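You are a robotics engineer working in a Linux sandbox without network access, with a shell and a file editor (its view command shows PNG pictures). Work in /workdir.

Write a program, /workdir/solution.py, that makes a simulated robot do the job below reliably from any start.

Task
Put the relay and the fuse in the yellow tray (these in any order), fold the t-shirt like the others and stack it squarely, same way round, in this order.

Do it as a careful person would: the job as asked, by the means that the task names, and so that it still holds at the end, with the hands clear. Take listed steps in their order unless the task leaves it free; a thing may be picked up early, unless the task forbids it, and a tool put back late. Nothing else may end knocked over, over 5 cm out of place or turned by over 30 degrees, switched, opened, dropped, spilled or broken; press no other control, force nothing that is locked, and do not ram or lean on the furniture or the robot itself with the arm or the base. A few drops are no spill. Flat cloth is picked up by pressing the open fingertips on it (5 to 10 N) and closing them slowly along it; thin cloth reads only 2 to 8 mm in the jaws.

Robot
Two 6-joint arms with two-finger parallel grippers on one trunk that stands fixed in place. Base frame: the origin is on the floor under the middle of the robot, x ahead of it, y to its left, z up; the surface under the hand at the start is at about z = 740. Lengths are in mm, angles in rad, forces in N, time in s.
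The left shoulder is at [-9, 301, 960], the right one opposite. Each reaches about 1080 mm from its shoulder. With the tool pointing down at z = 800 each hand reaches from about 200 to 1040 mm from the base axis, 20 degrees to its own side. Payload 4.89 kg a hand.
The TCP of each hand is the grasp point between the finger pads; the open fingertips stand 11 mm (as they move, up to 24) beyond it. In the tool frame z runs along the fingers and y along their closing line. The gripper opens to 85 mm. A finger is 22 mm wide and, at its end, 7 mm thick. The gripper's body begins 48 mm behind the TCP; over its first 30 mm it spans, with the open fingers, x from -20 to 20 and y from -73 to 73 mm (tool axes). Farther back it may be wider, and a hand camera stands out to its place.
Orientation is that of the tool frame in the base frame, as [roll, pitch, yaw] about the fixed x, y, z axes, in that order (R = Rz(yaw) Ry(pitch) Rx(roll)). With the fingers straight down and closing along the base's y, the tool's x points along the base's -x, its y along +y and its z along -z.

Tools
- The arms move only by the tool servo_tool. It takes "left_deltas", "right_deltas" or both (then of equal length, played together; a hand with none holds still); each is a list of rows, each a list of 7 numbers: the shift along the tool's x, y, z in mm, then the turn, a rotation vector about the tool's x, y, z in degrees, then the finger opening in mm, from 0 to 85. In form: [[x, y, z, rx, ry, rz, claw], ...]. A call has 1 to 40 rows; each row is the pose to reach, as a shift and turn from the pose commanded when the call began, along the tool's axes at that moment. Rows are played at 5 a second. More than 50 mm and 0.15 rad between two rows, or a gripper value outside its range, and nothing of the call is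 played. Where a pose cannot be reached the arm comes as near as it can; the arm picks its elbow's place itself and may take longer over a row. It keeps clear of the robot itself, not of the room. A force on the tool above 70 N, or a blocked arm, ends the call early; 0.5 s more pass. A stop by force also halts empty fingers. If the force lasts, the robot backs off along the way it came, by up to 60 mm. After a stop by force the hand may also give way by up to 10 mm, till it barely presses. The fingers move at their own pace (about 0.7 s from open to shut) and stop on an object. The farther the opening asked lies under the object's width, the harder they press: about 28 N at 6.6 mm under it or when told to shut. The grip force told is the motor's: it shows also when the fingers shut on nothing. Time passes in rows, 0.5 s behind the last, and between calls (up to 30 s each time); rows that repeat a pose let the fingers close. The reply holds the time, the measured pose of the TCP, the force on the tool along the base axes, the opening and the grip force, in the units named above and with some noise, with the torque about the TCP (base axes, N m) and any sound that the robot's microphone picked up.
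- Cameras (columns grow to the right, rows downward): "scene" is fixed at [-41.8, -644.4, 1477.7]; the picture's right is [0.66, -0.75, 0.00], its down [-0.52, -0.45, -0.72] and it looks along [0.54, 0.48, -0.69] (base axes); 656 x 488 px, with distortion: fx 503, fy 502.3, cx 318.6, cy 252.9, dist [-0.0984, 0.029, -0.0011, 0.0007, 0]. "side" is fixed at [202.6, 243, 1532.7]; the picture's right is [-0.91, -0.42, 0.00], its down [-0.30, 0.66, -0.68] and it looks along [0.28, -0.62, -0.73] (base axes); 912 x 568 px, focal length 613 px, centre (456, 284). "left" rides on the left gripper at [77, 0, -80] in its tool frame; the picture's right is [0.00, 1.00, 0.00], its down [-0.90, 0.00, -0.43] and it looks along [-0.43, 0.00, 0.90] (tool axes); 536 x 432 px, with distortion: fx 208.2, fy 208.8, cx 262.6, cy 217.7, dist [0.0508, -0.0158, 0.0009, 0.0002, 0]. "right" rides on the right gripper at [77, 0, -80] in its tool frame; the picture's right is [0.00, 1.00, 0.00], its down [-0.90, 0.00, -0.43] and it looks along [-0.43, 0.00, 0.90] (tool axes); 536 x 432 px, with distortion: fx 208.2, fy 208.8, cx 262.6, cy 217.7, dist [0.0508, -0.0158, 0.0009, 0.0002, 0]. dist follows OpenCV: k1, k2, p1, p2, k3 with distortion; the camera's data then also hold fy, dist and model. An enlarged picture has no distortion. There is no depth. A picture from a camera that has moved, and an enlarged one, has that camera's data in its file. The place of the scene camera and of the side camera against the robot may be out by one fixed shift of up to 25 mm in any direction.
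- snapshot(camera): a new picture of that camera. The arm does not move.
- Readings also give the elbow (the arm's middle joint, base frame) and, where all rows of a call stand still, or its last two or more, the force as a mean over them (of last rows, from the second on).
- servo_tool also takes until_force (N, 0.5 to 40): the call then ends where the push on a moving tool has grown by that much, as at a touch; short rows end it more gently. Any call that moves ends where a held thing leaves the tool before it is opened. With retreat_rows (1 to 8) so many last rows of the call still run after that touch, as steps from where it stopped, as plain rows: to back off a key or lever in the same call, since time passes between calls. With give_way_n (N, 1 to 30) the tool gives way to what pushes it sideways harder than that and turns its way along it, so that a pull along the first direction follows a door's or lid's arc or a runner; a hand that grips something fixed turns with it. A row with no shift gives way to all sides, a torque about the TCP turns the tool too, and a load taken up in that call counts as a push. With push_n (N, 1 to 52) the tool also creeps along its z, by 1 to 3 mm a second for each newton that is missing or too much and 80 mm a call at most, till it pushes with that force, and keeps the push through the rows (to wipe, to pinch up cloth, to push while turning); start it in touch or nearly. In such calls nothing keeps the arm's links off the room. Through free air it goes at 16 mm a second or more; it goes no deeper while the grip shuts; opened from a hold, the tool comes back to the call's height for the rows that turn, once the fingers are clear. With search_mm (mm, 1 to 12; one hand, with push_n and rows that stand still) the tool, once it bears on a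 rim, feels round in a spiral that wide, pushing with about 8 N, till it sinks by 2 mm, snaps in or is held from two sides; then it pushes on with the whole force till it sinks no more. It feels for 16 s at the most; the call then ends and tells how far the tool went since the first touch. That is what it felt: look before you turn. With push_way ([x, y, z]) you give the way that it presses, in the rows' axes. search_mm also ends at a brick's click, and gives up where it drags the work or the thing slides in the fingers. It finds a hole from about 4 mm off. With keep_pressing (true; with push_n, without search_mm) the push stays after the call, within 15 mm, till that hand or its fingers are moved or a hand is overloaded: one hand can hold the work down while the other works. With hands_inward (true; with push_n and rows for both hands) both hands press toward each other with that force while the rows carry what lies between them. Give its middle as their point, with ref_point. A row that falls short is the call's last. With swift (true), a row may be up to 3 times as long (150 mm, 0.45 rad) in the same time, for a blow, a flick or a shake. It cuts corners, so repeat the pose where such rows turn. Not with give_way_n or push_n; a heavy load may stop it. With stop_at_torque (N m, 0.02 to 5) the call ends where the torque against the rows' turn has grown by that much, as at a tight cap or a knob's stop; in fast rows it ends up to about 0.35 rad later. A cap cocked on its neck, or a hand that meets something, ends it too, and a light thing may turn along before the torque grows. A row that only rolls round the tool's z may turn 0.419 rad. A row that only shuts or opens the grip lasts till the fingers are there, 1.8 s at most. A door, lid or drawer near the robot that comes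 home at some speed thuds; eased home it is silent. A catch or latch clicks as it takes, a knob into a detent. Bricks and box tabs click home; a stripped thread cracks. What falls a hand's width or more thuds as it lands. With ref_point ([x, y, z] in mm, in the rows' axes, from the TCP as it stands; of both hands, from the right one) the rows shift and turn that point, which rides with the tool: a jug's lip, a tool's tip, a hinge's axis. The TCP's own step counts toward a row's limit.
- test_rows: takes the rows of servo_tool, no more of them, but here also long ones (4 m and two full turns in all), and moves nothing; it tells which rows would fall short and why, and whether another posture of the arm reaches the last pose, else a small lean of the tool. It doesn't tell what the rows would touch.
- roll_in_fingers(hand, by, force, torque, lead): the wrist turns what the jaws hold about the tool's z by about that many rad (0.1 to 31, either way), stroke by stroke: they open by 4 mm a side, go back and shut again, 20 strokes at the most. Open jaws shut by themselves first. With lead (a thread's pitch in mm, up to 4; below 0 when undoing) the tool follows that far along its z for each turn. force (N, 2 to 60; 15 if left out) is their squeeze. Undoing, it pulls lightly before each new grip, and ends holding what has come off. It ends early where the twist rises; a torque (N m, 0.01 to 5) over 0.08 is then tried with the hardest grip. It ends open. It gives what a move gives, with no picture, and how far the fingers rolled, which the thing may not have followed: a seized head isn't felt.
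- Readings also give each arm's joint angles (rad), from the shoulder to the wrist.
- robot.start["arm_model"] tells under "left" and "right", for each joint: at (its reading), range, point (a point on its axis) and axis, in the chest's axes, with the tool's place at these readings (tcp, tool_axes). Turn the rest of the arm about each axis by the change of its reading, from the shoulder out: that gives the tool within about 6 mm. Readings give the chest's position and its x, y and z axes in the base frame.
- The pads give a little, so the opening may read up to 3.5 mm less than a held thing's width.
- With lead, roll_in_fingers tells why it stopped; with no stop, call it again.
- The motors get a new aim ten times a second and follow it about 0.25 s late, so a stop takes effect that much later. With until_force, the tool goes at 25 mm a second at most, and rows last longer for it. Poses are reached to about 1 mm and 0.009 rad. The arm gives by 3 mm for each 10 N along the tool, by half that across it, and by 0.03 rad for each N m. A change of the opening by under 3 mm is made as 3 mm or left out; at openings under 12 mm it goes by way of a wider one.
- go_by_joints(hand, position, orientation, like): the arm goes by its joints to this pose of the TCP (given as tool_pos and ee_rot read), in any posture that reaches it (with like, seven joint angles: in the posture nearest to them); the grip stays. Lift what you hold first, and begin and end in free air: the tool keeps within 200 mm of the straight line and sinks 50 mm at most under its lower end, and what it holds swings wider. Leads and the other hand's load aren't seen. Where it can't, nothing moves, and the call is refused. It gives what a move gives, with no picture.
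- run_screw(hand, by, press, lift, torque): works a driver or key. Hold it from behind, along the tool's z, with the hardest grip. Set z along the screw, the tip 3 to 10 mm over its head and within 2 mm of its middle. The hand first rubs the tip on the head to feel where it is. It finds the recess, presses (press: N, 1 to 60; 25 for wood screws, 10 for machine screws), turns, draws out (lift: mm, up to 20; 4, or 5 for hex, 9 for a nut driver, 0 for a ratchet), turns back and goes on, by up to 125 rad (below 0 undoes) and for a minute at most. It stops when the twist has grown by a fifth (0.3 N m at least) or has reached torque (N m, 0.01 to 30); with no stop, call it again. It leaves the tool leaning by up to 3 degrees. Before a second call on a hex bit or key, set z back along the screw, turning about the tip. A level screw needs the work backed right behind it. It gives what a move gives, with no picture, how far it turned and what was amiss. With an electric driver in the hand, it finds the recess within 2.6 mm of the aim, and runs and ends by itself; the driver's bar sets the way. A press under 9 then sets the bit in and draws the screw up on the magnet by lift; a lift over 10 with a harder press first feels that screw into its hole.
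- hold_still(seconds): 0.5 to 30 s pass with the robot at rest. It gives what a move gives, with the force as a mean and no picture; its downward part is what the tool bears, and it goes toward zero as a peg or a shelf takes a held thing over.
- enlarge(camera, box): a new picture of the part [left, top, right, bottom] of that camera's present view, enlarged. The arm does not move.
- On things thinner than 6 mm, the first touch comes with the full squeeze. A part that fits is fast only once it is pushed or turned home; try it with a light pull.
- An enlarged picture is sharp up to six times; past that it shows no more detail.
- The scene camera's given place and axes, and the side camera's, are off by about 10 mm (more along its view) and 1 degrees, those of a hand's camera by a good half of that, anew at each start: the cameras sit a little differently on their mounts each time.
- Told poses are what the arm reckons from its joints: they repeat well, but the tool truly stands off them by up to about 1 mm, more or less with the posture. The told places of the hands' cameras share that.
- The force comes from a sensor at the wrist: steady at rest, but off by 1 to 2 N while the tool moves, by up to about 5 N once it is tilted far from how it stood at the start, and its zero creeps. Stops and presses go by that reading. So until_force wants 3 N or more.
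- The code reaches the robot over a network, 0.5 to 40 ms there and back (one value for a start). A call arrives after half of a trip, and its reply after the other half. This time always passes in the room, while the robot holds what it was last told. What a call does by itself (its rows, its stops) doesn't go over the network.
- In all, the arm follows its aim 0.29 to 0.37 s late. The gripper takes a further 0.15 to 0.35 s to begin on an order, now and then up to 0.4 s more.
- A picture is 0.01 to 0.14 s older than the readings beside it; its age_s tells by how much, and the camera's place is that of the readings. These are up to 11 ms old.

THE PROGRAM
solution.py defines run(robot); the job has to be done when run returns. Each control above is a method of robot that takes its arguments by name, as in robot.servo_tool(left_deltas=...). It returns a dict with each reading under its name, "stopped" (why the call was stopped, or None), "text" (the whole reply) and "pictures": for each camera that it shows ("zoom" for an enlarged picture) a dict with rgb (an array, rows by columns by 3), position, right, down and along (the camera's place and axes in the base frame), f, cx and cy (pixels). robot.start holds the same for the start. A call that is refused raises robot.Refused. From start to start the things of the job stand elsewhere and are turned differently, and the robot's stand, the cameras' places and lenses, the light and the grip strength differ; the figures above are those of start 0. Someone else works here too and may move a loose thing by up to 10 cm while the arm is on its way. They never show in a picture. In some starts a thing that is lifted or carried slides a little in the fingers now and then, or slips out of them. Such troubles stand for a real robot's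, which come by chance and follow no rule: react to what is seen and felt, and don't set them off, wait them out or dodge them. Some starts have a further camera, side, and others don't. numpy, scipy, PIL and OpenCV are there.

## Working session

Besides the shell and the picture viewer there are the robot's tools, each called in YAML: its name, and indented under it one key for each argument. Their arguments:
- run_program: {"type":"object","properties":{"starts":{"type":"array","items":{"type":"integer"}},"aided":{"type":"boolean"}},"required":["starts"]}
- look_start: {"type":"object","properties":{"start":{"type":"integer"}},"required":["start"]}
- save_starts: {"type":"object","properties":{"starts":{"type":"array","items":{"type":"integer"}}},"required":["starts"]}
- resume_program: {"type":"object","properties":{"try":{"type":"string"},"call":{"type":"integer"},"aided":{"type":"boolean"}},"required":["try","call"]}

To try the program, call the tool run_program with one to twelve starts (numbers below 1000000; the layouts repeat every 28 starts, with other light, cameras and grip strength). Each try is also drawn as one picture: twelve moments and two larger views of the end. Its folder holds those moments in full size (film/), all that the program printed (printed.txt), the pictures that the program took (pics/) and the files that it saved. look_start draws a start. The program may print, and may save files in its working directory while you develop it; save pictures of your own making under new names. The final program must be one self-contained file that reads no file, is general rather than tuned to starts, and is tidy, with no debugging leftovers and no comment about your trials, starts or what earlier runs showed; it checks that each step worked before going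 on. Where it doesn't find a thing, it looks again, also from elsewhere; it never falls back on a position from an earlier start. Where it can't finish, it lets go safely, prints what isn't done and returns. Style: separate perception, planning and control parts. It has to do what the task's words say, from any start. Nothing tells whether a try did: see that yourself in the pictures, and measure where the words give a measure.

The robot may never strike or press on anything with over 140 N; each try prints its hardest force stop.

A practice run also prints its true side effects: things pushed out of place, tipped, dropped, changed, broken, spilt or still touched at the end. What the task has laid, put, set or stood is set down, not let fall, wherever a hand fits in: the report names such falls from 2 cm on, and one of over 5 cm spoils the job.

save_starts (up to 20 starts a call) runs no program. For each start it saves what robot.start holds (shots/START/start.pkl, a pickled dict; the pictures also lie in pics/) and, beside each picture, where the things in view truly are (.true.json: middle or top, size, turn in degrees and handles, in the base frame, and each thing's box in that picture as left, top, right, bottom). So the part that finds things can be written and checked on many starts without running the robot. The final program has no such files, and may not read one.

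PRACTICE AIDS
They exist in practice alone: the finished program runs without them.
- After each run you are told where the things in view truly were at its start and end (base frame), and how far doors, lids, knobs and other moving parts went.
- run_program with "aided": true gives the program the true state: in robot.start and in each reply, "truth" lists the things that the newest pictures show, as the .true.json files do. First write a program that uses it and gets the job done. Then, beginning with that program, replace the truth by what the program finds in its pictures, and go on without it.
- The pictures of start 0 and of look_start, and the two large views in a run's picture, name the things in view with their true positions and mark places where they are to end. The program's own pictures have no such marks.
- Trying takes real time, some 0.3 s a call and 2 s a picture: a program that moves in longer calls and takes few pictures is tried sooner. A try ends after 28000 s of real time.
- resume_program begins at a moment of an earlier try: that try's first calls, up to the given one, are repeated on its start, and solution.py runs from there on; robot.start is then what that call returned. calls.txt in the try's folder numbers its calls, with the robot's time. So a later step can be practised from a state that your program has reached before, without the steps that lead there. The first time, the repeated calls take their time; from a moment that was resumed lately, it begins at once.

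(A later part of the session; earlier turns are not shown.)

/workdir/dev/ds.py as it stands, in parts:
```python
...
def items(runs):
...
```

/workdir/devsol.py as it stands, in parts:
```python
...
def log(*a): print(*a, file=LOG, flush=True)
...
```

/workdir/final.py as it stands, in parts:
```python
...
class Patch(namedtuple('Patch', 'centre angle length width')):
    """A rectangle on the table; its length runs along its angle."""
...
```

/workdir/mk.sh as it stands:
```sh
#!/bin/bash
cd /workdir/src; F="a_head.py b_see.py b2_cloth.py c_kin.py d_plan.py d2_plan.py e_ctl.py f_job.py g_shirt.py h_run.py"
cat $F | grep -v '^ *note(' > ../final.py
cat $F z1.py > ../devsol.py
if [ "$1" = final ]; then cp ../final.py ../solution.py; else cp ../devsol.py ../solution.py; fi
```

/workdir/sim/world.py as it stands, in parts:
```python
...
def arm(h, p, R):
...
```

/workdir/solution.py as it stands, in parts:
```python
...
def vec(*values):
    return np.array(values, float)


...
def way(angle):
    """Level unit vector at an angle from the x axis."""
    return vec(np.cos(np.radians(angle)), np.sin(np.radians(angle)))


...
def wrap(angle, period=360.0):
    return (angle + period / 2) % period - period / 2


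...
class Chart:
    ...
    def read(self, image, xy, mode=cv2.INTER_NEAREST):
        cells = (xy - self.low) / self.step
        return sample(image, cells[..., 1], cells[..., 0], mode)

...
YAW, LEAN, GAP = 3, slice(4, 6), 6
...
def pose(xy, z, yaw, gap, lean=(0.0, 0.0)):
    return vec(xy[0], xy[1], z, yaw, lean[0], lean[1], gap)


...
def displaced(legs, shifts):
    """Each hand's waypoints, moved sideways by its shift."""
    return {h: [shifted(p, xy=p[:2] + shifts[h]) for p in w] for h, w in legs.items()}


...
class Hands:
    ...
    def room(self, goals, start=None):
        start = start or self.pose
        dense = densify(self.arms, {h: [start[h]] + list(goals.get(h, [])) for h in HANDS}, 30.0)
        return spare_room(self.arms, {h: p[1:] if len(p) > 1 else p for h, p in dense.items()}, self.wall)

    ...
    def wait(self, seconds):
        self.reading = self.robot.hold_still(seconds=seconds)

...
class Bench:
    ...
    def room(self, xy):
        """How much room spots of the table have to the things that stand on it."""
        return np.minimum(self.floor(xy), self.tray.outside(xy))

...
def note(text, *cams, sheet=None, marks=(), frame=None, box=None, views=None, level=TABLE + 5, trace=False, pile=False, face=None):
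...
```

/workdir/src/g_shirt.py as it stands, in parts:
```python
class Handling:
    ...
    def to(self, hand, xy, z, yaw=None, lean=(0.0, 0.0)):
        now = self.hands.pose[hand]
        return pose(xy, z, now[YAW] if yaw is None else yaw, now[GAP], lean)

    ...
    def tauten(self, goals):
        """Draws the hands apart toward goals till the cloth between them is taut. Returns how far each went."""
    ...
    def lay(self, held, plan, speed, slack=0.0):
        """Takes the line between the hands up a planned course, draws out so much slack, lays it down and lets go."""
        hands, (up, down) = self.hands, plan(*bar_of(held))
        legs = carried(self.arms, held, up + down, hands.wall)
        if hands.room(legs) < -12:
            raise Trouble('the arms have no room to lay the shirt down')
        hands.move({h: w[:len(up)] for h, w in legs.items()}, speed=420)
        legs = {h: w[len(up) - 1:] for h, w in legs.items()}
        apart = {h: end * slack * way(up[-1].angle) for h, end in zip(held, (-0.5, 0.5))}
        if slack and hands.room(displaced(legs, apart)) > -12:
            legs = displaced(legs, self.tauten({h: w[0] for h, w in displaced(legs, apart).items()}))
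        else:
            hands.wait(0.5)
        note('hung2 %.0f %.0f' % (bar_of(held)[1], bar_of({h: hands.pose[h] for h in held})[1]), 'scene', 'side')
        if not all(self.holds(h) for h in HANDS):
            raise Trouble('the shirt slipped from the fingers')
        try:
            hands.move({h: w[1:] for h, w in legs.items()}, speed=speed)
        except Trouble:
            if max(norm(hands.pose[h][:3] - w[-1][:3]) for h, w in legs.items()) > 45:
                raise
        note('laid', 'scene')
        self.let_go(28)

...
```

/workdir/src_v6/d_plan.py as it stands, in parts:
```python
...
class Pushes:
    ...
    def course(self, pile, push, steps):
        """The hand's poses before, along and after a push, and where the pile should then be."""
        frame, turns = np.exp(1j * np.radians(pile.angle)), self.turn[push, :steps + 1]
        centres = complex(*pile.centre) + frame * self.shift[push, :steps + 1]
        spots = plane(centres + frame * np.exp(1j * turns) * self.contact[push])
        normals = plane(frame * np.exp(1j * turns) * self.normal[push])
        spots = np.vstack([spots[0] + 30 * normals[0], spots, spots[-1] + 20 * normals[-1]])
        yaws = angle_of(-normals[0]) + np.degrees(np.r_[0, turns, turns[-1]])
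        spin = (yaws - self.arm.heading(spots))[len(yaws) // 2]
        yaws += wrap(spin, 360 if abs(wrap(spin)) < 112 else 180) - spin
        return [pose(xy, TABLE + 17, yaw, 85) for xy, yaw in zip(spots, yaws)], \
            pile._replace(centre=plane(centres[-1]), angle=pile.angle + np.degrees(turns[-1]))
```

```bash
cd /workdir; cat > dev/sl.sh <<'E'
#!/bin/bash
for s in "$@"; do echo == $s; grep "^\[\|WHY\|stop\|Error" /tmp/s/$s/log.txt | grep -v "push\|\] pile\|down |\|DONE [pdk]\|\] tray\|berth" | sed 's/Patch(centre=//; s/, length.*width=[0-9.]*)//; s/ real=[0-9]*//; s/\(angle=[-0-9]*\)[.0-9]*/\1/; s/F[-0-9,]* //g; s/  */ /g' | cut -c1-${W:-190}; done
E
chmod +x dev/sl.sh; dev/sl.sh 9 3 0 | grep -v "face\|collar\|laid\|NOT DONE\|END"
```

```text
== 9
[#6 t=3.4] DONE the whole job |
[#19 t=20.1] DONE setting the tray aside |
[#29 t=26.6] side 561 |
[#29 t=26.6] slope 68 room 48 |
[#32 t=32.7] shut | L 957 234 769 -61 7 -12 g8.0 R 930 -320 767 90 0 0 g8.0
 stop 34 force
[#34 t=39.0] hung2 550 580 | L 363 244 1341 -61 -0 -0 g8.0 R 327 -334 1341 90 -0 0 g8.0
[#40 t=46.2] flat? 0.0 [657. 660. 661.5] [174.5 177.5] [-230. -228.5] crease 0.000 |
[#40 t=46.2] tuck 22 {'short': 0} {'right': ([573.5, -38. , 762.5, -2.4, 0. , -0. , 44. ]), 'left': ([922.2, -52.6, 765.3, -2.4, 26. , -1.1, 44. ])} |
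[#44 t=55.4] shut | L 921 -75 768 -2 26 -1 g8.0 R 573 -60 765 -2 0 -0 g8.0
[#46 t=58.4] hung2 360 360 | L 915 -98 1101 0 46 -20 g8.0 R 572 -105 1110 -0 0 0 g8.0
[#50 t=70.0] tucked 0.65 ([715. , -89.2]), angle=(90.65948014656752) [349.5 348. 343.5] crease 0.000 |
[#64 t=108.4] strain 4 |
[#66 t=112.0] tucked 0.61 ([715. , -89.2]), angle=(90.65948014656752) [349.5 348. 346.5] crease 0.000 |
[#66 t=112.0] stack 52 {'right': ([573.8, 17.2, 762.5, 90.7, -0. , 0. , 44. ]), 'left': ([571.3, 235.6, 762.5, -89.3, 0. , -0. , 44. ])} |
[#70 t=118.6] shut | L 593 236 766 -89 0 -0 g20.0 R 596 17 766 91 -0 0 g24.0
[#72 t=122.6] hung2 218 218 | L 571 -162 1346 -81 23 -19 g20.0 R 615 -385 1349 99 0 0 g24.0
[#77 t=130.8] stacked [-2.9 6.6 3.5 46.5] bulge 5 neck 1.000 crease 0.000 |
[#77 t=130.8] TROUBLE cloth sticks out of the stack |
[#92 t=165.9] strain 3 |
[#92 t=165.9] DONE folding and stacking the shirt |
== 3
[#6 t=3.3] DONE the whole job |
[#19 t=18.8] DONE setting the tray aside |
[#29 t=25.3] side 561 |
[#29 t=25.3] slope 68 room -21 |
[#29 t=25.3] slope 50 room 50 |
[#32 t=31.4] shut | L 1023 215 769 13 21 5 g8.0 R 1009 -301 769 -32 12 -7 g8.0
 stop 34 force
[#34 t=37.3] hung2 521 558 | L 412 219 1341 11 -0 0 g8.0 R 378 -338 1341 -33 -0 -0 g8.0
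[#40 t=44.3] flat? 0.0 [657. 657. 658.5] [155. 168.5] [-231.5 -230. ] crease 0.000 |
[#40 t=44.3] tuck 13 {'short': 0} {'right': ([622.6, -52.4, 762.5, -3.5, 0. , -0. , 44. ]), 'left': ([958.1, -64.3, 764.9, -48.2, 25.3, -28.3, 44. ])} |
[#44 t=51.6] shut | L 942 -79 768 -48 25 -28 g8.0 R 621 -74 765 -4 0 -0 g8.0
 stop 46 force
[#46 t=55.0] hung2 331 356 | L 946 -111 1098 -45 52 -27 g8.0 R 608 -120 1110 -1 0 0 g8.0
[#50 t=61.9] tucked 0.67 ([730.6, -98.4]), angle=(87.68817880108952) [333. 355.5 355.5] crease 0.000 |
[#50 t=61.9] TROUBLE the hem is not tucked under squarely |
[#53 t=67.3] strain 0 |
[#53 t=67.3] DONE folding and stacking the shirt |
== 0
[#6 t=3.4] DONE the whole job |
[#19 t=19.1] DONE setting the tray aside |
[#26 t=25.8] strain 19 |
[#31 t=30.1] side 561 |
[#31 t=30.1] slope 68 room 50 |
[#35 t=36.9] shut | L 651 -10 765 -90 -0 -0 g8.0 R 625 -570 767 -90 -0 -0 g8.0
 stop 37 force
[#37 t=43.0] hung2 561 592 | L 203 6 1341 -91 0 -0 g8.0 R 167 -584 1341 -91 -0 0 g8.0
[#43 t=50.2] flat? 0.0 [660. 660. 657.] [234.5 233. ] [-198.5 -215. ] crease 0.000 |
[#43 t=50.2] tuck 51 {'short': 0} {'right': ([ 366.9, -286.1, 764.1, -1.4, -10. , 0.2, 44. ]), 'left': ([ 748.2, -292.3, 765.3, -19.7, 26.4, -9.4, 44. ])} |
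[#46 t=57.1] shut | L 741 -313 769 -20 26 -9 g8.0 R 366 -308 768 -1 -10 0 g8.0
 stop 48 force
[#48 t=60.9] hung2 389 433 | L 758 -338 1099 -18 42 -37 g8.0 R 340 -352 1110 -0 -0 -0 g8.0
[#52 t=72.0] tucked 0.73 ([ 577.3, -322.7]), angle=(91.52085369180992) [349.5 349.5 343.5] crease 0.000 |
[#62 t=98.4] strain 44 |
[#64 t=102.4] tucked 0.69 ([ 575.5, -321.9]), angle=(91.15427537158837) [348. 345. 343.5] crease 0.000 |
[#64 t=102.4] stack 26 {'right': ([ 433.3, -216.7, 762.5, -88.8, 0. , -0. , 44. ]), 'left': ([429. , 0.2, 762.5, -88.8, 0. , -0. , 44. ])} |
[#68 t=109.6] shut | L 451 1 766 -89 0 -0 g16.0 R 455 -216 766 -89 0 -0 g16.0
[#70 t=113.8] hung2 217 217 | L 489 -413 1335 -71 38 -54 g16.0 R 574 -636 1349 -71 0 0 g16.0
[#75 t=122.1] stacked [-1.5 34.9 0.6 13.2] bulge 6 neck 1.000 crease 0.000 |
[#75 t=122.1] TROUBLE cloth sticks out of the stack |
[#90 t=157.3] strain 7 |
[#90 t=157.3] DONE folding and stacking the shirt |
```

```bash
cd /workdir; python3 - <<'E'
p='src/g_shirt.py'; s=open(p).read()
a=s.index("        apart = {h: end * slack"); b=s.index("        note('hung2")
s=s[:a]+'''        for share in (0.5, 1.0, 0.0) if slack else ():
            wider = displaced(legs, {h: end * slack * way(up[-1].angle) for h, end in zip(held, (-share, 1 - share))})
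            if hands.room(wider) > min(0, hands.room(legs) - 3):
                legs = displaced(legs, self.tauten({h: w[0] for h, w in wider.items()}))
                break
        else:
            hands.wait(0.5)
'''+s[b:]
open(p,'w').write(s)
E
./mk.sh; timeout 570 python3 sim/run.py solution.py 9,13,1,8 Lg=24 film=3 init=back; dev/sl.sh 9 13 1 8 | grep -v "face\|laid\|NOT DONE\|END\|shut"
```

```text
9: {ok: False, home: [-7.0, 6.0, 1.0], edges: [-72.0, 28.0, 683.0, -481.0], top: 92, fill: 0.04, front: True, neck: [97.0, 556.0], tray: [True, True], tray_off: [2.0, 2.0, 0.0], t: 203, awake: 110, clear: 30} real 76 [(194.9, cloth on tray), (197.9, cloth on tray), (200.9, cloth on tray)] 
13: {ok: False, home: [12.0, 4.0, -1.0], edges: [-105.0, -4.0, 513.0, -299.0], top: 72, fill: 0.36, front: False, neck: [-118.0, 363.0], tray: [True, True], tray_off: [-0.0, 2.0, 360.0], t: 276, awake: 274, clear: 31} real 161 [(153.2, pile hits cloth), (160.4, pile hits cloth), (168.2, pile hits cloth), (177.9, pile hits cloth)] 
1: {ok: False, home: [0.0, 1.0, 1.0], edges: [-102.0, 100.0, 717.0, -609.0], top: 49, fill: 0.0, front: True, neck: [66.0, 506.0], tray: [True, True], tray_off: [-1.0, -0.0, 360.0], t: 280, awake: 259, clear: 54} real 174 [(42.0, cloth on reel), (49.1, cloth on reel), (52.1, cloth on reel), (155.0, pile hits cloth), (271.6, cloth on tray), (274.6, cloth on tray)] 
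8: {ok: False, home: [-3.0, 11.0, 1.0], edges: [-128.0, 12.0, 307.0, -231.0], top: 42, fill: 0.64, front: True, neck: [9.0, 111.0], tray: [True, True], tray_off: [0.0, 0.0, 0.0], t: 244, awake: 195, clear: 35} real 129 [(205.6, SHORT left too far [ 694. -261.  767.]), (235.4, pile hits cloth)] 
== 9
[#6 t=3.3] DONE the whole job |
[#19 t=20.0] DONE setting the tray aside |
[#28 t=26.5] collar 0.83 309996 ([ 761.9, -400.4]), angle=(89.97145688468069) |
[#29 t=26.5] side 561 |
[#29 t=26.5] slope 68 room 48 |
 stop 34 force
[#34 t=38.9] hung2 550 580 | L 363 244 1341 -61 -0 -0 g8.0 R 327 -334 1341 90 -0 0 g8.0
[#39 t=46.1] collar 0.66 254232 ([ 707.9, -401.1]), angle=(87.26778115201253) |
[#40 t=46.1] flat? 0.0 [660. 660. 660.] [174.5 179. ] [-230. -230.] crease 0.000 |
[#40 t=46.1] tuck 20 {'short': 0} {'right': ([572.6, -37.2, 762.5, -2.7, 0. , -0. , 44. ]), 'left': ([924.2, -54. , 765.3, -2.7, 26. , -1.2, 44. ])} |
 stop 46 force
[#46 t=57.8] hung2 363 387 | L 917 -98 1102 -0 46 -20 g8.0 R 547 -106 1110 -0 0 0 g8.0
[#50 t=69.5] tucked 0.66 ([688.6, -82.9]), angle=(88.06845522949092) [337.5 342. 346.5] crease 0.000 |
[#64 t=108.2] strain 4 |
[#66 t=111.9] tucked 0.64 ([686.7, -82.8]), angle=(87.84054902372324) [336. 342. 346.5] crease 0.000 |
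[#66 t=111.9] TROUBLE the hem is not tucked under squarely |
[#84 t=150.6] strain 1 |
[#87 t=154.5] collar 0.68 142443 ([692.9, -81.6]), angle=(88.94507251868717) |
[#88 t=154.5] side None |
[#88 t=154.5] anew 0.68 89 corner 0.45 [789.2 263.8] |
[#88 t=154.5] tip right |
[#92 t=162.9] hung | R 645 112 1550 11 56 35 g8.0
[#94 t=165.4] end | R 645 -218 1180 11 0 25 g8.0
[#97 t=170.8] TROUBLE stop | L 698 119 767 -108 -0 -0 g14.0 R 645 -218 1180 11 0 25 g8.0
 File "/tmp/prog11649.py", line 2115, in stop
 def stop(s, *a): Shirt.TIME = 0; raise Trouble('stop')
<run_path>.Trouble: stop
[#104 t=183.4] strain 13 | L 698 119 767 -108 -0 -0 g50.0
[#104 t=183.4] DONE folding and stacking the shirt | L 698 119 767 -108 -0 -0 g50.0
== 13
[#6 t=3.6] DONE the whole job |
[#19 t=20.1] DONE setting the tray aside |
[#30 t=34.3] strain 4 |
[#34 t=39.4] collar 0.83 308250 ([ 708.6, -262.6]), angle=(89.44281011700707) |
[#35 t=39.4] side 558 |
[#35 t=39.4] slope 68 room 40 |
 stop 40 force
[#40 t=51.8] hung2 558 590 | L 338 390 1341 89 0 -0 g8.0 R 302 -198 1341 89 -0 0 g8.0
[#45 t=59.0] collar 0.66 263106 ([ 682.6, -263.4]), angle=(86.75123121080736) |
[#46 t=59.0] flat? 0.0 [654. 655.5 657. ] [200. 230.] [-210.5 -207.5] crease 0.000 |
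[#46 t=59.0] tuck 12 {'short': 0} {'right': ([526.6, 103.1, 762.5, -3.2, 0. , -0. , 44. ]), 'left': ([893. , 82.3, 762.5, -3.2, 0. , -0. , 44. ])} |
[#52 t=69.2] hung2 367 367 | L 883 35 1108 0 23 -7 g16.0 R 525 33 1110 -0 0 0 g8.0
[#56 t=78.5] tucked 0.67 ([693.4, 50.8]), angle=(89.49203848924174) [354. 358.5 360. ] crease 0.000 |
[#66 t=103.7] strain 0 |
[#68 t=106.6] tucked 0.66 ([691.6, 50.5]), angle=(89.24223581040468) [354. 360. 358.5] crease 0.000 |
[#68 t=106.6] stack 52 {'right': ([553.1, 160.3, 762.5, 89.2, 0. , 0. , 44. ]), 'left': ([556. , 383.3, 762.5, -90.8, -0. , -0. , 44. ])} |
[#74 t=117.6] hung2 223 223 | L 561 -139 1347 -71 19 -15 g12.0 R 639 -356 1349 109 0 0 g16.0
[#76 t=123.4] TROUBLE forced | L 498 -168 911 -71 28 10 g28.0 R 569 -380 911 109 28 10 g28.0
WHY [('left', np.float64(51.0), [726.0, 378.0, 1255.0, 0.0, 4.0, 0.0, 85.0], 'low', np.float64(501.0), 'wall', np.float64(441.0)), ('right', np.float64(-33.0), [705.0, 413.0, 1300.0, 109.0, 
[#111 t=185.6] strain 5 |
[#114 t=189.1] collar 0.40 53649 ([711.2, 63.9]), angle=(-69.31029011490213) |
[#117 t=197.0] hung | L 595 -222 1550 -27 56 -49 g4.0
[#119 t=199.9] end | L 595 108 1100 -27 0 -25 g4.0
[#121 t=201.3] end | L 595 168 1035 -27 0 -25 g4.0
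[#127 t=212.3] hung | R 595 103 1550 125 48 32 g4.0
[#129 t=214.8] end | R 595 -227 1180 125 0 25 g4.0
[#135 t=226.0] hung | L 595 -222 1550 -70 56 -49 g16.0
[#137 t=228.6] end | L 595 108 1180 -70 0 -25 g16.0
[#141 t=234.7] TROUBLE stop | L 595 108 1180 -70 0 -25 g16.0 R 600 -123 765 110 -0 0 g6.0
 File "/tmp/prog11649.py", line 2115, in stop
 def stop(s, *a): Shirt.TIME = 0; raise Trouble('stop')
<run_path>.Trouble: stop
[#152 t=256.9] strain 16 | L 705 198 811 -70 0 0 g50.0
[#152 t=256.9] DONE folding and stacking the shirt | L 705 198 811 -70 0 0 g50.0
== 1
[#6 t=3.2] DONE the whole job |
[#19 t=18.9] DONE setting the tray aside |
[#28 t=26.1] collar 0.82 298404 ([ 453. , -665.9]), angle=(89.93277687215112) |
[#29 t=26.1] side 558 |
[#29 t=26.1] slope 68 room 46 |
 stop 34 force
[#34 t=38.4] hung2 558 589 | L 218 -8 1341 -91 -0 0 g8.0 R 182 -596 1341 -91 0 -0 g8.0
[#39 t=45.6] collar 0.80 300627 ([ 580.1, -660.5]), angle=(88.21133205659237) |
[#40 t=45.6] flat? 0.0 [658.5 660. 660. ] [234.5 233. ] [-213.5 -224. ] crease 0.000 |
[#40 t=45.6] tuck 50 {'short': 0} {'right': ([ 380.9, -297.1, 763.6, -1.8, -6. , 0.2, 44. ]), 'left': ([ 744. , -300.6, 765.3, -62.8, 11.9, -23.1, 44. ])} |
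 stop 46 force
[#46 t=56.7] hung2 352 380 | L 730 -345 1101 -63 39 -35 g8.0 R 363 -358 1110 -2 0 0 g8.0
[#50 t=64.5] tucked 0.70 ([ 592.7, -341.8]), angle=(91.21792887832254) [355.5 352.5 349.5] crease 0.000 |
[#64 t=101.6] strain 57 |
[#66 t=105.5] tucked 0.68 ([ 577.4, -345.9]), angle=(88.6426898832027) [354. 357. 357.] crease 0.000 |
[#66 t=105.5] stack 25 {'right': ([ 440. , -234.6, 762.5, 88.6, 0. , 0. , 44. ]), 'left': ([445.3, -11.7, 762.5, -91.4, -0. , -0. , 44. ])} |
[#72 t=116.9] hung2 223 223 | L 435 -429 1336 -70 33 -53 g16.0 R 522 -657 1349 110 0 0 g16.0
[#74 t=122.7] TROUBLE forced | L 405 -447 913 -70 3 -12 g28.0 R 459 -659 912 110 22 -10 g28.0
WHY [('left', np.float64(44.0), [544.0, 27.0, 1265.0, 0.0, -4.0, -0.0, 85.0], 'low', np.float64(566.0), 'wall', np.float64(359.0)), ('right', np.float64(-12.0), [880.0, -651.0, 882.0, -192.0
WHY [('left', np.float64(44.0), [544.0, 27.0, 1265.0, 0.0, -4.0, -0.0, 85.0], 'low', np.float64(566.0), 'wall', np.float64(359.0)), ('right', np.float64(-12.0), [880.0, -651.0, 882.0, -192.0
WHY [('left', np.float64(44.0), [544.0, 27.0, 1265.0, 0.0, -4.0, -0.0, 85.0], 'low', np.float64(566.0), 'wall', np.float64(359.0)), ('right', np.float64(-12.0), [879.0, -652.0, 882.0, -192.0
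WHY [('left', np.float64(44.0), [544.0, 27.0, 1265.0, 0.0, -4.0, -0.0, 85.0], 'low', np.float64(566.0), 'wall', np.float64(359.0)), ('right', np.float64(-12.0), [879.0, -652.0, 882.0, -192.0
WHY [('left', np.float64(44.0), [544.0, 27.0, 1265.0, 0.0, -4.0, -0.0, 85.0], 'low', np.float64(566.0), 'wall', np.float64(359.0)), ('right', np.float64(-12.0), [879.0, -651.0, 882.0, -192.0
WHY [('left', np.float64(44.0), [544.0, 27.0, 1265.0, 0.0, -4.0, -0.0, 85.0], 'low', np.float64(566.0), 'wall', np.float64(359.0)), ('right', np.float64(-12.0), [879.0, -651.0, 882.0, -192.0
WHY [('left', np.float64(44.0), [544.0, 27.0, 1265.0, 0.0, -4.0, -0.0, 85.0], 'low', np.float64(566.0), 'wall', np.float64(359.0)), ('right', np.float64(-12.0), [879.0, -651.0, 882.0, -192.0
WHY [('left', np.float64(44.0), [544.0, 27.0, 1265.0, 0.0, -4.0, -0.0, 85.0], 'low', np.float64(566.0), 'wall', np.float64(359.0)), ('right', np.float64(-12.0), [879.0, -651.0, 882.0, -192.0
WHY [('left', np.float64(44.0), [544.0, 27.0, 1265.0, 0.0, -4.0, -0.0, 85.0], 'low', np.float64(566.0), 'wall', np.float64(359.0)), ('right', np.float64(-12.0), [879.0, -651.0, 882.0, -192.0
WHY [('left', np.float64(44.0), [544.0, 27.0, 1265.0, 0.0, -4.0, -0.0, 85.0], 'low', np.float64(566.0), 'wall', np.float64(359.0)), ('right', np.float64(-12.0), [879.0, -651.0, 882.0, -192.0
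WHY [('left', np.float64(44.0), [544.0, 27.0, 1265.0, 0.0, -4.0, -0.0, 85.0], 'low', np.float64(566.0), 'wall', np.float64(359.0)), ('right', np.float64(-12.0), [879.0, -651.0, 882.0, -192.0
WHY [('left', np.float64(44.0), [544.0, 27.0, 1265.0, 0.0, -4.0, -0.0, 85.0], 'low', np.float64(566.0), 'wall', np.float64(359.0)), ('right', np.float64(-12.0), [879.0, -651.0, 882.0, -192.0
WHY [('left', np.float64(44.0), [544.0, 27.0, 1265.0, 0.0, -4.0, -0.0, 85.0], 'low', np.float64(566.0), 'wall', np.float64(359.0)), ('right', np.float64(-12.0), [879.0, -651.0, 882.0, -192.0
WHY [('left', np.float64(44.0), [544.0, 27.0, 1265.0, 0.0, -4.0, -0.0, 85.0], 'low', np.float64(566.0), 'wall', np.float64(359.0)), ('right', np.float64(-12.0), [879.0, -651.0, 882.0, -192.0
[#116 t=190.5] strain 252 |
[#119 t=192.2] collar 0.34 71514 ([312.1, -71.3]), angle=(-71.74727067090576) |
[#119 t=192.2] tip right |
[#123 t=200.6] hung | R 490 -116 1550 54 32 12 g8.0
[#125 t=203.1] end | R 490 -446 1180 54 0 25 g8.0
[#127 t=204.5] end | R 490 -506 1115 54 0 25 g8.0
[#133 t=215.5] hung | L 515 -316 1550 -110 55 -64 g8.0
[#135 t=218.2] end | L 303 -63 1180 -110 16 -19 g8.0
[#138 t=224.2] TROUBLE stop | L 303 -63 1180 -110 16 -19 g8.0 R 494 -248 767 -37 0 -0 g8.0
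 File "/tmp/prog11649.py", line 2115, in stop
 def stop(s, *a): Shirt.TIME = 0; raise Trouble('stop')
<run_path>.Trouble: stop
[#153 t=261.2] strain 5 | L 450 -31 811 -110 0 0 g50.0
[#153 t=261.2] DONE folding and stacking the shirt | L 450 -31 811 -110 0 0 g50.0
== 8
[#6 t=3.5] DONE the whole job |
[#11 t=6.8] DONE setting the tray aside |
[#26 t=32.1] strain 21 |
[#30 t=37.4] collar 0.83 309312 ([ 610.6, -346.3]), angle=(89.90309633641333) |
[#31 t=37.4] side 563 |
[#31 t=37.4] slope 68 room 50 |
 stop 36 force
[#36 t=49.6] hung2 563 593 | L 273 310 1341 89 0 -0 g4.0 R 237 -283 1341 89 -0 0 g8.0
[#41 t=56.8] collar 0.76 290826 ([ 626.3, -348.4]), angle=(87.67952737363846) |
[#42 t=56.8] flat? 0.0 [661.5 660. 658.5] [237.5 237.5] [-227. -239.] crease 0.000 |
[#42 t=56.8] tuck 15 {'short': 0} {'right': ([425.5, 17. , 762.5, -2.3, 0. , -0. , 44. ]), 'left': ([844.6, 0. , 762.5, -2.3, 0. , -0. , 44. ])} |
[#47 t=66.2] hung2 419 420 | L 836 -48 1108 0 20 -8 g8.0 R 424 -51 1110 0 0 0 g8.0
[#51 t=75.9] tucked 0.76 ([630.8, -24.2]), angle=(88.61548979627585) [348. 349.5 370.5] crease 0.000 |
[#61 t=101.6] strain 1 |
[#63 t=105.8] tucked 0.77 ([631.2, -23.8]), angle=(88.61804182662107) [348. 351. 369.] crease 0.000 |
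[#63 t=105.8] stack 32 {'right': ([493.8, 87.5, 762.5, -91.4, -0. , -0. , 44. ]), 'left': ([499. , 304.5, 762.5, -91.4, -0. , -0. , 44. ])} |
[#69 t=117.7] hung2 217 217 | L 533 -247 1344 -70 25 -26 g16.0 R 618 -460 1349 -70 0 0 g16.0
[#71 t=123.6] TROUBLE forced | L 473 -283 911 -70 28 10 g28.0 R 549 -486 911 -70 28 10 g28.0
[#103 t=182.9] strain 22 |
[#106 t=186.8] collar 0.41 68868 ([769.7, 44.6]), angle=(157.43606970582766) |
[#106 t=186.8] tip right |
[#110 t=195.4] hung | R 570 100 1550 88 46 32 g4.0
[#112 t=197.9] end | R 570 -230 1180 88 0 25 g4.0
[#114 t=199.3] end | R 570 -290 1115 88 0 25 g4.0
[#116 t=200.7] end | R 570 -350 1050 88 0 25 g4.0
[#118 t=202.0] end | R 570 -410 985 88 0 25 g4.0
[#121 t=207.1] TROUBLE a move was cut short: out of reach | L 690 -259 768 -113 -2 -6 g8.3 R 570 -410 985 88 0 25 g4.0
[#136 t=240.2] strain 14 | L 430 520 1200 0 0 0 g50.0
[#136 t=240.2] DONE folding and stacking the shirt | L 430 520 1200 0 0 0 g50.0
```

```bash
cd /workdir; python3 - <<'E'
def rep(a,b,n=1):
    global s
    assert s.count(a)==n,(a,s.count(a)); s=s.replace(a,b)
p='src/g_shirt.py'; s=open(p).read()
rep('''        now = self.hands.pose[hand]
        return pose(xy, z, now[YAW] if yaw is None else yaw, now[GAP], lean)''','''        """A hand's pose at another place, turned no more than its wrist needs."""
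        now, heading = self.hands.pose[hand], self.arms[hand].heading(vec(*xy))
        return pose(xy, z, np.clip(now[YAW] if yaw is None else yaw, heading - 135, heading + 135), now[GAP], lean)''')
rep('''            if hands.room(wider) > min(0''','''            note('share %s room %.0f of %.0f' % (share, hands.room(wider), hands.room(legs)))
            if hands.room(wider) > min(0''')
open(p,'w').write(s)
p='src/d_plan.py'; s=open(p).read()
rep('''        spin = (yaws - self.arm.heading(spots))[len(yaws) // 2]
        yaws += wrap(spin, 360 if abs(wrap(spin)) < 112 else 180) - spin
''','''        spins = yaws - self.arm.heading(spots)
        yaws += min(range(-540, 541, 180), key=lambda turn: abs(spins + turn).max() + 12 * (turn % 360 > 0))
''')
open(p,'w').write(s)
E
./mk.sh; timeout 570 python3 sim/run.py solution.py 13,8 Lg=24 film=3 init=flat; dev/sl.sh 13 8 | grep "share\|hung2\|tuck"
```

```text
13: {ok: False, home: [-6.0, 7.0, -0.0], edges: [-7.0, -4.0, 24.0, 25.0], top: 54, fill: 0.9, front: True, neck: [153.0, -34.0], tray: [True, True], tray_off: [-0.0, 3.0, 360.0], t: 206, awake: 176, clear: 48} real 108 [] 
8: {ok: True, home: [-3.0, 1.0, 0.0], edges: [-11.0, -6.0, 19.0, -12.0], top: 53, fill: 0.94, front: True, neck: [152.0, 9.0], tray: [True, True], tray_off: [0.0, 0.0, 0.0], t: 181, awake: 148, clear: 36} real 95 [] 
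[#39 t=50.1] share 0.5 room 91 of 100 | L 337 375 1341 89 0 0 g8.0 R 303 -183 1341 89 0 0 g8.0
[#40 t=51.7] hung2 558 590 | L 338 390 1341 89 -0 0 g8.0 R 302 -198 1341 89 -0 0 g8.0
[#46 t=58.9] tuck 17 {'short': 0} {'right': ([523. , 103. , 762.5, -3.6, 0. , -0. , 44. ]), 'left': ([ 855.8, 81.9, 762.5, -155.4, -0. , -0. , 44. ])} |
[#51 t=69.1] share 0.5 room -4 of 29 | L 858 36 1109 -152 17 -5 g8.0 R 521 33 1110 -0 0 0 g8.0
[#51 t=69.1] share 1.0 room 4 of 29 | L 858 36 1109 -152 17 -5 g8.0 R 521 33 1110 -0 0 0 g8.0
[#52 t=70.9] hung2 344 365 | L 858 36 1109 -152 17 -5 g8.0 R 500 33 1110 -0 0 0 g8.0
[#56 t=78.5] tucked 0.64 ([681.4, 51.6]), angle=(89.64841453078529) [351. 352.5 355.5] crease 0.000 |
[#68 t=106.7] tucked 0.64 ([681.9, 51.7]), angle=(89.68905838414597) [351. 355.5 355.5] crease 0.000 |
[#74 t=117.6] hung2 220 220 | L 564 -141 1347 -72 21 -16 g16.0 R 641 -357 1349 108 0 0 g16.0
[#35 t=48.1] share 0.5 room 114 of 147 | L 272 292 1341 89 0 0 g4.0 R 238 -270 1341 89 0 0 g8.0
[#36 t=49.6] hung2 562 595 | L 273 308 1341 89 0 -0 g4.0 R 237 -286 1341 89 -0 0 g8.0
[#42 t=56.8] tuck 21 {'short': 0} {'right': ([426.7, 14.8, 762.5, -2.3, 0. , -0. , 44. ]), 'left': ([818.4, -0.8, 762.5, -2.3, 0. , -0. , 44. ])} |
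[#46 t=64.9] share 0.5 room -0 of 24 | L 811 -50 1109 -0 17 -7 g8.0 R 426 -53 1110 0 0 0 g8.0
[#46 t=64.9] share 1.0 room -4 of 24 | L 811 -50 1109 -0 17 -7 g8.0 R 426 -53 1110 0 0 0 g8.0
[#46 t=64.9] share 0.0 room -8 of 24 | L 811 -50 1109 -0 17 -7 g8.0 R 426 -53 1110 0 0 0 g8.0
[#47 t=66.0] hung2 392 392 | L 811 -50 1109 -0 17 -7 g8.0 R 426 -53 1110 0 0 0 g8.0
[#51 t=76.8] tucked 0.72 ([619.7, -38.4]), angle=(87.0678625366072) [345. 357. 370.5] crease 0.000 |
[#63 t=106.8] tucked 0.71 ([619.2, -38.4]), angle=(87.17345069015528) [345. 357. 369.] crease 0.000 |
[#69 t=117.7] hung2 214 214 | L 526 -235 1345 -72 24 -24 g16.0 R 602 -448 1349 108 0 0 g16.0
```

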